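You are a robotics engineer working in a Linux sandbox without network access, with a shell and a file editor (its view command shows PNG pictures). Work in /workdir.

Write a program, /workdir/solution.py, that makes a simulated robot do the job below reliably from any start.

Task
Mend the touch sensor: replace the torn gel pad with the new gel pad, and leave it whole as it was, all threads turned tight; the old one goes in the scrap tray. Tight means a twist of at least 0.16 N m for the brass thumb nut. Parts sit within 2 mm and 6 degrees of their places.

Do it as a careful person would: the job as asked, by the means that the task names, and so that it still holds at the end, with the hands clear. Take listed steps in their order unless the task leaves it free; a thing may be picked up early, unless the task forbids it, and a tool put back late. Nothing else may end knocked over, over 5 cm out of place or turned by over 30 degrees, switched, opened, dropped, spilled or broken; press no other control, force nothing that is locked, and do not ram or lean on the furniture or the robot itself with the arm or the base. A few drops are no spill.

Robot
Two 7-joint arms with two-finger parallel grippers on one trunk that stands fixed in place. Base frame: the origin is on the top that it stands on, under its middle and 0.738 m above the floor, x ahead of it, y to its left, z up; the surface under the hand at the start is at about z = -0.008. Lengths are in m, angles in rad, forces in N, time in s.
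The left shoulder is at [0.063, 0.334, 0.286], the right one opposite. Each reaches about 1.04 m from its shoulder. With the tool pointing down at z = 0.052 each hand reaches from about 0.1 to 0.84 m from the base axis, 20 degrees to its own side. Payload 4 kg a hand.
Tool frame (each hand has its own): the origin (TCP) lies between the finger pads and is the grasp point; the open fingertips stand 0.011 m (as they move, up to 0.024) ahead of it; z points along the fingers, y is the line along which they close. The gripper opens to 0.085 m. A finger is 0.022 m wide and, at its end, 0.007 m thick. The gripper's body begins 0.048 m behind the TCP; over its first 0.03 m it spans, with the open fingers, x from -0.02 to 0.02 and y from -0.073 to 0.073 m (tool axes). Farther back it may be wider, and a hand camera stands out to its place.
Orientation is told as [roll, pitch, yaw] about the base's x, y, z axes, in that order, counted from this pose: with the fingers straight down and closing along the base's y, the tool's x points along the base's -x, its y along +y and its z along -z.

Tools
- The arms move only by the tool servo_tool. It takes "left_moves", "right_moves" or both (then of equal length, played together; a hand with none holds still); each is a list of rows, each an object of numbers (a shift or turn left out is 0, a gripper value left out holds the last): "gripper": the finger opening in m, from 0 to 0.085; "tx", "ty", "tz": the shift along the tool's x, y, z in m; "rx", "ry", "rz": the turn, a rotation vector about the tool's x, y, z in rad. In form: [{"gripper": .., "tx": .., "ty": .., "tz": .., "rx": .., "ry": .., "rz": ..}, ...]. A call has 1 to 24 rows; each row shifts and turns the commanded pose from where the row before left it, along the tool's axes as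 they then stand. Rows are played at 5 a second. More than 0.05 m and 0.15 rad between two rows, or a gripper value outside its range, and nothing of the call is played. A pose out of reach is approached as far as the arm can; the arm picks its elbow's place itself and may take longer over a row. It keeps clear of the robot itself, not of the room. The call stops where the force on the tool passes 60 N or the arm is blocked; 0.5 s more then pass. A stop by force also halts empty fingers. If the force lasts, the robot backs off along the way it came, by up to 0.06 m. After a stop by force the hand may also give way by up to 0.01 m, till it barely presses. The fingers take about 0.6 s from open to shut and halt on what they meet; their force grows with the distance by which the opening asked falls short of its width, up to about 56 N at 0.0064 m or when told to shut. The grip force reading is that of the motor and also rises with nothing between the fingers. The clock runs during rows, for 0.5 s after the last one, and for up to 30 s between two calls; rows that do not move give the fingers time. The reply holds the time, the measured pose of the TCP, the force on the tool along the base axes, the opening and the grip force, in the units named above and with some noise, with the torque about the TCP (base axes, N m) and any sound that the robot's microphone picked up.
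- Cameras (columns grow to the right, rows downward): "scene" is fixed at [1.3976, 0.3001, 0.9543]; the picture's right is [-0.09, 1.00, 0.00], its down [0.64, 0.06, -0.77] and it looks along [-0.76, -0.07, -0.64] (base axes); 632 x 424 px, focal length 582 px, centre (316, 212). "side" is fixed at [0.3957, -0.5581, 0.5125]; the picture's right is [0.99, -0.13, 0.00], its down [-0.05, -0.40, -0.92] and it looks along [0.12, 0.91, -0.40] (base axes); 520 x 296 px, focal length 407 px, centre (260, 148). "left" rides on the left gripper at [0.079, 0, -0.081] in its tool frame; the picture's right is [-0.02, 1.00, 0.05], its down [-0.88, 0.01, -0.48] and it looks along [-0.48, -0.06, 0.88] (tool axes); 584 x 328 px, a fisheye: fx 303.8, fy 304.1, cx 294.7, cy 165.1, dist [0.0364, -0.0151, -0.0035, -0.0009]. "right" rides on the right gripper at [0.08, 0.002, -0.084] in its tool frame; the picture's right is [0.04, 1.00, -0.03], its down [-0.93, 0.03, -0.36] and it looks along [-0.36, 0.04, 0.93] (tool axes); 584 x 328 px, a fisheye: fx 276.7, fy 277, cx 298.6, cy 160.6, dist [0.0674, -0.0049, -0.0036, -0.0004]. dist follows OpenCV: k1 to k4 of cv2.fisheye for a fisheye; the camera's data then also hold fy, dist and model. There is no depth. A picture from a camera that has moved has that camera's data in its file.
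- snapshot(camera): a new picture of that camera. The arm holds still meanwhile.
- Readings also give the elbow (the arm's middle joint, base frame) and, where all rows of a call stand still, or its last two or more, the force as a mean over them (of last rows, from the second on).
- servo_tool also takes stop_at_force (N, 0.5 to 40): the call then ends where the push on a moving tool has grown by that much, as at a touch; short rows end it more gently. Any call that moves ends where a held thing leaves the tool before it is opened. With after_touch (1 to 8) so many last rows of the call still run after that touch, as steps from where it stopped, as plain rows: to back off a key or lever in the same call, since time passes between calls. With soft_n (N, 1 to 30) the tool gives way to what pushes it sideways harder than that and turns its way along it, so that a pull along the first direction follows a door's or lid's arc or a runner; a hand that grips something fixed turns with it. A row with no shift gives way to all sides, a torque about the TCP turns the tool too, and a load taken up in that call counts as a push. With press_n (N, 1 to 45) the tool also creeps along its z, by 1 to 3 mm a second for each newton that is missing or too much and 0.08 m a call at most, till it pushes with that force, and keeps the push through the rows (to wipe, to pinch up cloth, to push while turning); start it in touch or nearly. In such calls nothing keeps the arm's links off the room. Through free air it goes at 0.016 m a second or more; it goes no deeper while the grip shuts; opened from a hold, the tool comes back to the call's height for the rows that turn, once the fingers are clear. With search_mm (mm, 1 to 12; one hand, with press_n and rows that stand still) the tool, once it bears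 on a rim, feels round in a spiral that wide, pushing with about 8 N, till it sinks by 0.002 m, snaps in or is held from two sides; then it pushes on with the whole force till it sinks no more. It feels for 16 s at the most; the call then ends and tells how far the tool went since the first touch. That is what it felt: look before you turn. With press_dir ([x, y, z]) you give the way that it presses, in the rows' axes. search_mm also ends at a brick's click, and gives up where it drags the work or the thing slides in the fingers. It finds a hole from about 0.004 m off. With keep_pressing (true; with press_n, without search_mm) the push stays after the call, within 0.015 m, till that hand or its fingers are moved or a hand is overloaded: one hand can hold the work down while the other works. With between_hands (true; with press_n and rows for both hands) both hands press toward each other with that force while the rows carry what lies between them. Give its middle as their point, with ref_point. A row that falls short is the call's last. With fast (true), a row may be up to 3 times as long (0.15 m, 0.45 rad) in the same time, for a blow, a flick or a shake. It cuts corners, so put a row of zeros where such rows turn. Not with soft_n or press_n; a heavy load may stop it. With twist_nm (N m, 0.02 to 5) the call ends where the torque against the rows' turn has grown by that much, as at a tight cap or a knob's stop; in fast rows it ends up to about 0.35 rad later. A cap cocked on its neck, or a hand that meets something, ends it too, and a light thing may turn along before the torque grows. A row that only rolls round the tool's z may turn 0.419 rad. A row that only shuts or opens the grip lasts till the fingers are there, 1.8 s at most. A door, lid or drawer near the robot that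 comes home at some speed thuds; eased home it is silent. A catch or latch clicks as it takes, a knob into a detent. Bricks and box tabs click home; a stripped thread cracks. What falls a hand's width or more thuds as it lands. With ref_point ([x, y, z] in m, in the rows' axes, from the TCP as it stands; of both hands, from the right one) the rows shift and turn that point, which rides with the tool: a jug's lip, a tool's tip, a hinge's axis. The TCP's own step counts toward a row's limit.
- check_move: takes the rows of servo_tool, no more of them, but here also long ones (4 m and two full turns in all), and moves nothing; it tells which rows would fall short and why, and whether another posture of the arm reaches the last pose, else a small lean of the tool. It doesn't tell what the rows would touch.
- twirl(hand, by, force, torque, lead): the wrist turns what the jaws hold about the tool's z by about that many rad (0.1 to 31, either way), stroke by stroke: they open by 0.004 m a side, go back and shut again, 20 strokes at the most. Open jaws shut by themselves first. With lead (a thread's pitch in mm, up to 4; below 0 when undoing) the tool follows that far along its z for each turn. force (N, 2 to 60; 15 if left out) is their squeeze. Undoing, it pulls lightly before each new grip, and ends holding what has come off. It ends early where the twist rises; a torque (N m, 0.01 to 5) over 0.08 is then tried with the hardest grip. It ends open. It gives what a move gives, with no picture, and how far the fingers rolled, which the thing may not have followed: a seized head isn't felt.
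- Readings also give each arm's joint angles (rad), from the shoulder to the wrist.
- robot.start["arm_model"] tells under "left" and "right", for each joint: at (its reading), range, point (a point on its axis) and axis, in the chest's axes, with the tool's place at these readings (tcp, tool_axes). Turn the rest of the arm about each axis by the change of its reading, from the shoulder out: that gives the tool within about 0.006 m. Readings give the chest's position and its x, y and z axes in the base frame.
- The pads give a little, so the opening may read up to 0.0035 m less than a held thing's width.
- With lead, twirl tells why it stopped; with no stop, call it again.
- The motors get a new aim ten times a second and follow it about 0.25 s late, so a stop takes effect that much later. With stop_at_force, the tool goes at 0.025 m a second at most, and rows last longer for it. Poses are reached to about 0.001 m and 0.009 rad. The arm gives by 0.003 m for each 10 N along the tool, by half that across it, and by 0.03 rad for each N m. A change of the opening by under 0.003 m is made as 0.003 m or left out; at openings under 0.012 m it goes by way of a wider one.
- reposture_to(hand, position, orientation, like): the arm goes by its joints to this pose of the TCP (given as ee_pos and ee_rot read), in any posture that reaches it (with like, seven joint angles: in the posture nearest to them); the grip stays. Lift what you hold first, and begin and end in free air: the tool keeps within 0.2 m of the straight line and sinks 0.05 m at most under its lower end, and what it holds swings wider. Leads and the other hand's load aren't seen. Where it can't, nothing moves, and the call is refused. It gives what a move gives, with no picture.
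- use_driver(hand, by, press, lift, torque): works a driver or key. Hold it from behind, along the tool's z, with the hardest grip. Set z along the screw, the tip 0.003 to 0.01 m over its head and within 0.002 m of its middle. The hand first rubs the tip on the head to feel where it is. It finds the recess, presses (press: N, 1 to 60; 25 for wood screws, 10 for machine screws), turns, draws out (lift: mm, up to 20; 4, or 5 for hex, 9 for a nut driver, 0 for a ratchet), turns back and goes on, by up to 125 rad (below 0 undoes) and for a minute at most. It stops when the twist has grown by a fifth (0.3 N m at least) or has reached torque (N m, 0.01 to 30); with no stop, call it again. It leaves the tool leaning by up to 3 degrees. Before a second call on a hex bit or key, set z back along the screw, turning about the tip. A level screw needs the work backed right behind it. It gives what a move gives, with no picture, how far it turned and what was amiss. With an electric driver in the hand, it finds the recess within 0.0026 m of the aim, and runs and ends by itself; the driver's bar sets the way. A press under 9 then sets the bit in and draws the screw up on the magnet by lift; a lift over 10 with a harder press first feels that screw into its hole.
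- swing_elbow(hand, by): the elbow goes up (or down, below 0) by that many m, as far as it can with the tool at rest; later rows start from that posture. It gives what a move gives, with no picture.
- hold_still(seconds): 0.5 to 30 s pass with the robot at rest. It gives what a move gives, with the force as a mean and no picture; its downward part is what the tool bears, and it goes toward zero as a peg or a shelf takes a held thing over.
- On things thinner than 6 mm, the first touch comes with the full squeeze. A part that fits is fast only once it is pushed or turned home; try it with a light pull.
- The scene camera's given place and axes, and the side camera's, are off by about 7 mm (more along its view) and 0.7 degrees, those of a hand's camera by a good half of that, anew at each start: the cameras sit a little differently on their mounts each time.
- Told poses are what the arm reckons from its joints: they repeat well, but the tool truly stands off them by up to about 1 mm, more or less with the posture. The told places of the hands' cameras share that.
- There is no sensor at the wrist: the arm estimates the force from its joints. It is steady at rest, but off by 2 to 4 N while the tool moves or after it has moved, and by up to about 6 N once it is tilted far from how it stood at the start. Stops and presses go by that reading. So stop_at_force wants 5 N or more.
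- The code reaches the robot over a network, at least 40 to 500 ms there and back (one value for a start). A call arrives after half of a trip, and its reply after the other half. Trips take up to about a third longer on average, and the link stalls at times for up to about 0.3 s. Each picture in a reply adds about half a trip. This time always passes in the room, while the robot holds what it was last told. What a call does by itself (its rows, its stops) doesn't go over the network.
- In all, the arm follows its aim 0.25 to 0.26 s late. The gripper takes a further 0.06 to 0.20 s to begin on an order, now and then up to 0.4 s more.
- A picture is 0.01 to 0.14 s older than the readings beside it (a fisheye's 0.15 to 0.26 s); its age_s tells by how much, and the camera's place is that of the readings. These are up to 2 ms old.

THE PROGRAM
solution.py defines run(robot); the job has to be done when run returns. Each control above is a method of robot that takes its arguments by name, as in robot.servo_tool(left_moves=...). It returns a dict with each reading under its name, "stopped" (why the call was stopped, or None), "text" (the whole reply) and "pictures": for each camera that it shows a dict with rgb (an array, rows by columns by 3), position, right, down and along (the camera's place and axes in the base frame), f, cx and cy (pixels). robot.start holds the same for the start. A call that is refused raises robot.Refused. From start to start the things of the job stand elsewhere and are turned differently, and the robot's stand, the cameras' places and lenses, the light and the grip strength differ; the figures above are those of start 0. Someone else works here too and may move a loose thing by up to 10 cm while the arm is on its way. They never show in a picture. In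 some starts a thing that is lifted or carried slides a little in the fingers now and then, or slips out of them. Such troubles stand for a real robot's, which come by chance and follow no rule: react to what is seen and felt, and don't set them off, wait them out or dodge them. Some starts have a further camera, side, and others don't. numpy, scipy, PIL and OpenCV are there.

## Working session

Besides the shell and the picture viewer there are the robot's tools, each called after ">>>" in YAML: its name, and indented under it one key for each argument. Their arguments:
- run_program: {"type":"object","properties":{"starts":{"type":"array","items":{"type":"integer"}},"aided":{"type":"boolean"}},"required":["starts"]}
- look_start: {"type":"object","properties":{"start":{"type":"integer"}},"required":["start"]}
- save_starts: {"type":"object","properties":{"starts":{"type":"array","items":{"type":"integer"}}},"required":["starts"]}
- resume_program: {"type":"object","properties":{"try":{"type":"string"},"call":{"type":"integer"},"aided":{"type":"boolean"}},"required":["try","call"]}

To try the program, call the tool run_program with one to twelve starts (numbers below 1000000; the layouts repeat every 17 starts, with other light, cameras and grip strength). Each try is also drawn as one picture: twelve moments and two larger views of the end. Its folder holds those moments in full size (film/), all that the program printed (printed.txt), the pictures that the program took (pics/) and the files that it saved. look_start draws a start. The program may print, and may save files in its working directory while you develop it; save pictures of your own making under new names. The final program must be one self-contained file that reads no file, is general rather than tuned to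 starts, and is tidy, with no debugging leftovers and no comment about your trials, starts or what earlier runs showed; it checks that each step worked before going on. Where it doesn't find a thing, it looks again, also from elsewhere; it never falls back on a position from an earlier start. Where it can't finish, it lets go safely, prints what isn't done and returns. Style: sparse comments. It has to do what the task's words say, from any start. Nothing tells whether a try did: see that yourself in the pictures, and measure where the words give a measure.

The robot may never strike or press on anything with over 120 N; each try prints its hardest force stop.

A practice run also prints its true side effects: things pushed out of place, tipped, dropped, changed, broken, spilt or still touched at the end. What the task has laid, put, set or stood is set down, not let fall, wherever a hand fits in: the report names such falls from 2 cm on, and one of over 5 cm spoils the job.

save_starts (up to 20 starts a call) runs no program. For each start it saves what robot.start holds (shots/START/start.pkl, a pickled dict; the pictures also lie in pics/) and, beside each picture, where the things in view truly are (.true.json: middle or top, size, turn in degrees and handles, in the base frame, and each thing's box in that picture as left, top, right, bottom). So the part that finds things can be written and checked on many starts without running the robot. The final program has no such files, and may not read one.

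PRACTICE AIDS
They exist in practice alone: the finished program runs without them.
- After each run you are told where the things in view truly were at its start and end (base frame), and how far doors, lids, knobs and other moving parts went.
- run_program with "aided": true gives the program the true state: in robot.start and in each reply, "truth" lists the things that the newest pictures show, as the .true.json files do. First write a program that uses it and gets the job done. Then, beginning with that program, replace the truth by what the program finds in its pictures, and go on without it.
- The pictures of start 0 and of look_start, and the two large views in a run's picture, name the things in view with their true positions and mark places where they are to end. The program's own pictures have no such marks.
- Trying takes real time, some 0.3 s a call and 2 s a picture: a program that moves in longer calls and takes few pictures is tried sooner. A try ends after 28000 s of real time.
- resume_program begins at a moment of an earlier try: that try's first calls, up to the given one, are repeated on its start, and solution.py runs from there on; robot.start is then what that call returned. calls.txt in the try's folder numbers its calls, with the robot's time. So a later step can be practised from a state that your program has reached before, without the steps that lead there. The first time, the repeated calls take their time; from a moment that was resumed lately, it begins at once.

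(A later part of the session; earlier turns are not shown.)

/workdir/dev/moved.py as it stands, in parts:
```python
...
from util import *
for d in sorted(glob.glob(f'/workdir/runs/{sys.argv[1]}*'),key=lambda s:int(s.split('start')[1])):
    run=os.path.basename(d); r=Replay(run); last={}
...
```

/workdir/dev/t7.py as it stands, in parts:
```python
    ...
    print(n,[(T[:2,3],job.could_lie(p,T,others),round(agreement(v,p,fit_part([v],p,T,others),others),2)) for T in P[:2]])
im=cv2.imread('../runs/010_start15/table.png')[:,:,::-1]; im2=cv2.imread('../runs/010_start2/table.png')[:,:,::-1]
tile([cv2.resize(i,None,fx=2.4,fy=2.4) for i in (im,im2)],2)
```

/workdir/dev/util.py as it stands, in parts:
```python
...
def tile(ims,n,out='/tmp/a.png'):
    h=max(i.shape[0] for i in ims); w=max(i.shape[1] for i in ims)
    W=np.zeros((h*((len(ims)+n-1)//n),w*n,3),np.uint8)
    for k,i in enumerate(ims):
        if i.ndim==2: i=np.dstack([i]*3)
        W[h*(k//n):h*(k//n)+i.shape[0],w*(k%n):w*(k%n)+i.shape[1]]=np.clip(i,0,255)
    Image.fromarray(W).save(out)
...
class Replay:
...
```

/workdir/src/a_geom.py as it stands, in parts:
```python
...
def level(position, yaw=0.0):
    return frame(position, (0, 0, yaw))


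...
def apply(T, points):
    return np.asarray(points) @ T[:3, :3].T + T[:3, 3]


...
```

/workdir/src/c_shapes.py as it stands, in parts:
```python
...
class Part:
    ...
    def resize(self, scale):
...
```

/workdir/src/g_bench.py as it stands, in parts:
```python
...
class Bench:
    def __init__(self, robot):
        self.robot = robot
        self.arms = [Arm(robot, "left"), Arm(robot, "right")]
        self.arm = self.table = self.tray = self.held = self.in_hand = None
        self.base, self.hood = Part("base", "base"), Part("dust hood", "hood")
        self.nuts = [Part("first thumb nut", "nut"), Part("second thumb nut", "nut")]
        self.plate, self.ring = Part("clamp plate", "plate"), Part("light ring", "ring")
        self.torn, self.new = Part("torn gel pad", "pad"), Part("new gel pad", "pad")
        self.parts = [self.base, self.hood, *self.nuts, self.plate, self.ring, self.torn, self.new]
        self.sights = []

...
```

View /tmp/b.png

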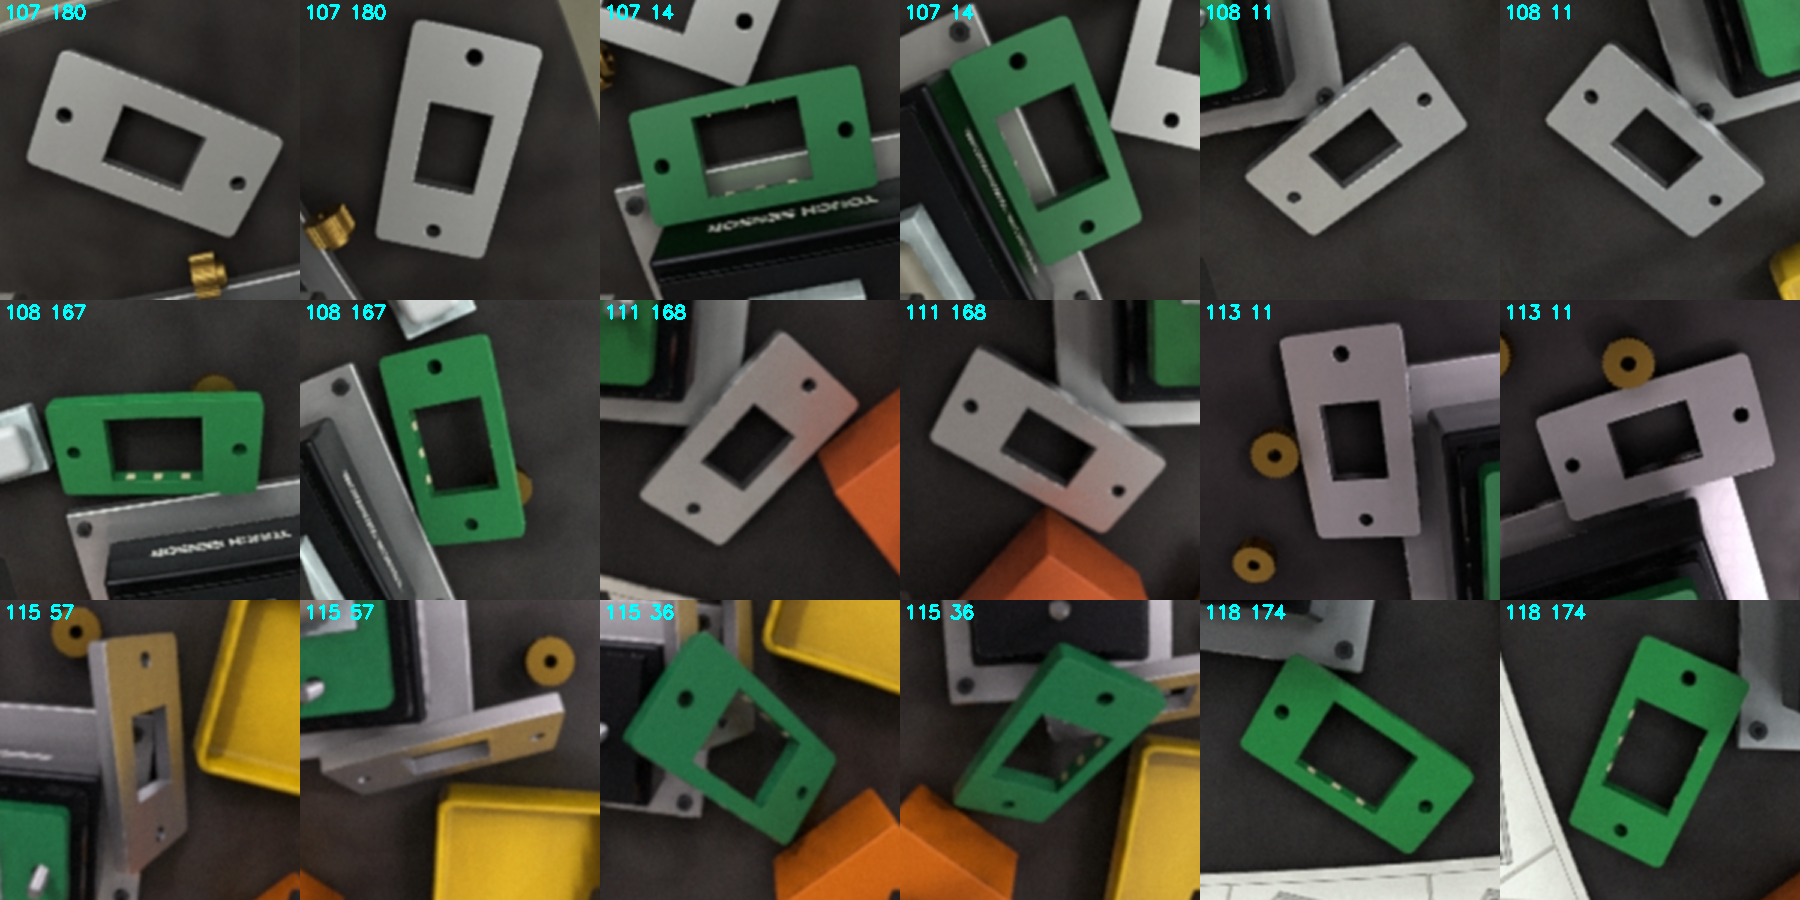

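View /tmp/a.png

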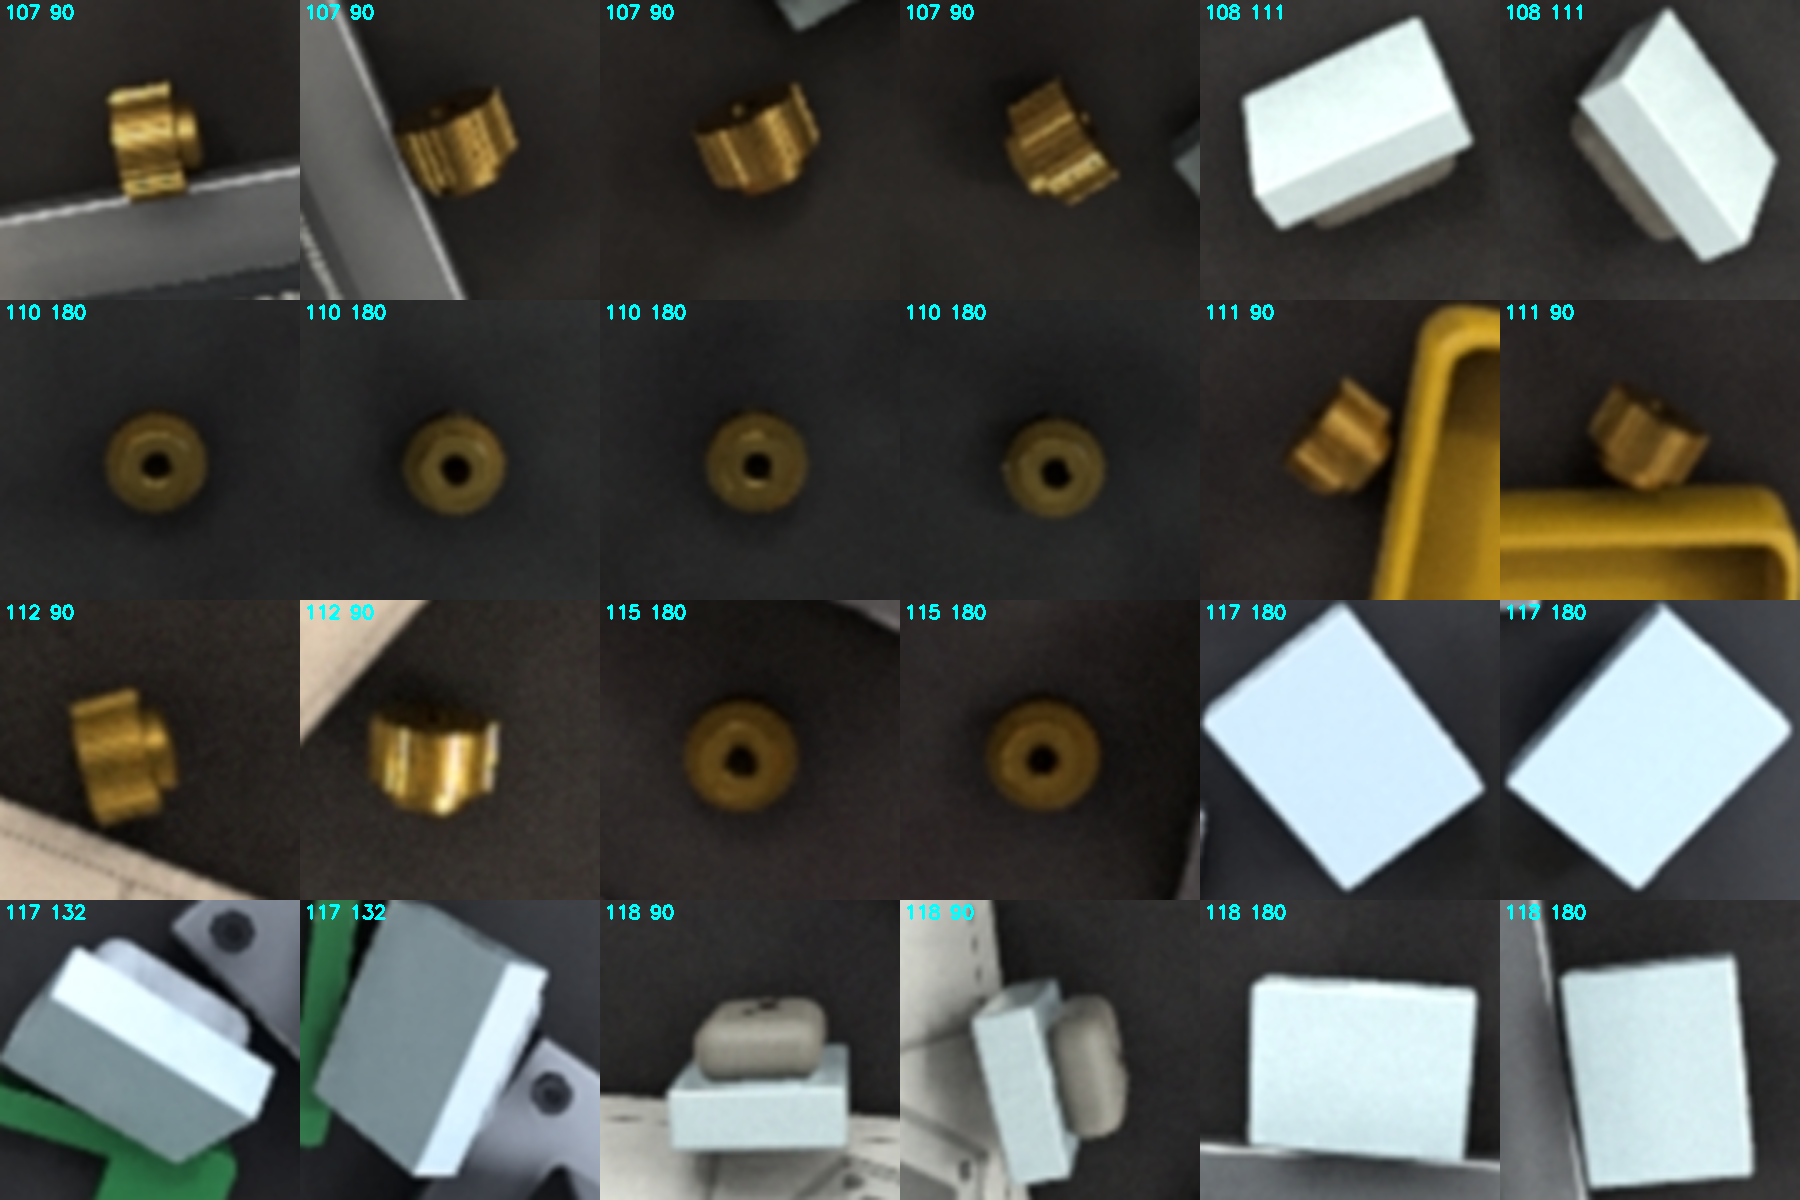

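```bash
cd /workdir/dev && cat > tables.py <<'E'
from util import *
ims=[]
for d in sorted(glob.glob(f'/workdir/runs/{sys.argv[1]}*'),key=lambda s:int(s.split('start')[1])):
    if not os.path.exists(d+'/table.png'): continue
    r=Replay(os.path.basename(d)); T={}
    for name,k,x in r.calls[:60]:
        for t in x.get('truth') or []:
            if 'centre' in t: T.setdefault(t['name'],t)
    im=np.array(Image.open(d+'/table.png')); im=cv2.resize(im,None,fx=2,fy=2,interpolation=cv2.INTER_NEAREST); c=np.array(T['dust hood']['centre']); t=T['leaflet']
    P=apply(level(t['centre'],np.radians(t['yaw'])),np.array([[1,1,0],[1,-1,0],[-1,-1,0],[-1,1,0]])*np.array(t['size'])/2)
    q=(P-c)[:,:2]/0.005*2*[1,-1]+len(im)/2
    cv2.polylines(im,[q.astype(np.int32)],True,(255,0,0),1); im=np.ascontiguousarray(im[40:-90,40:-90]); cv2.putText(im,d.split('start')[1],(4,18),0,0.6,(0,255,0),2); ims.append(im)
tile(ims,4)
E
python3 tables.py 012_
```

```text
(no output)
```

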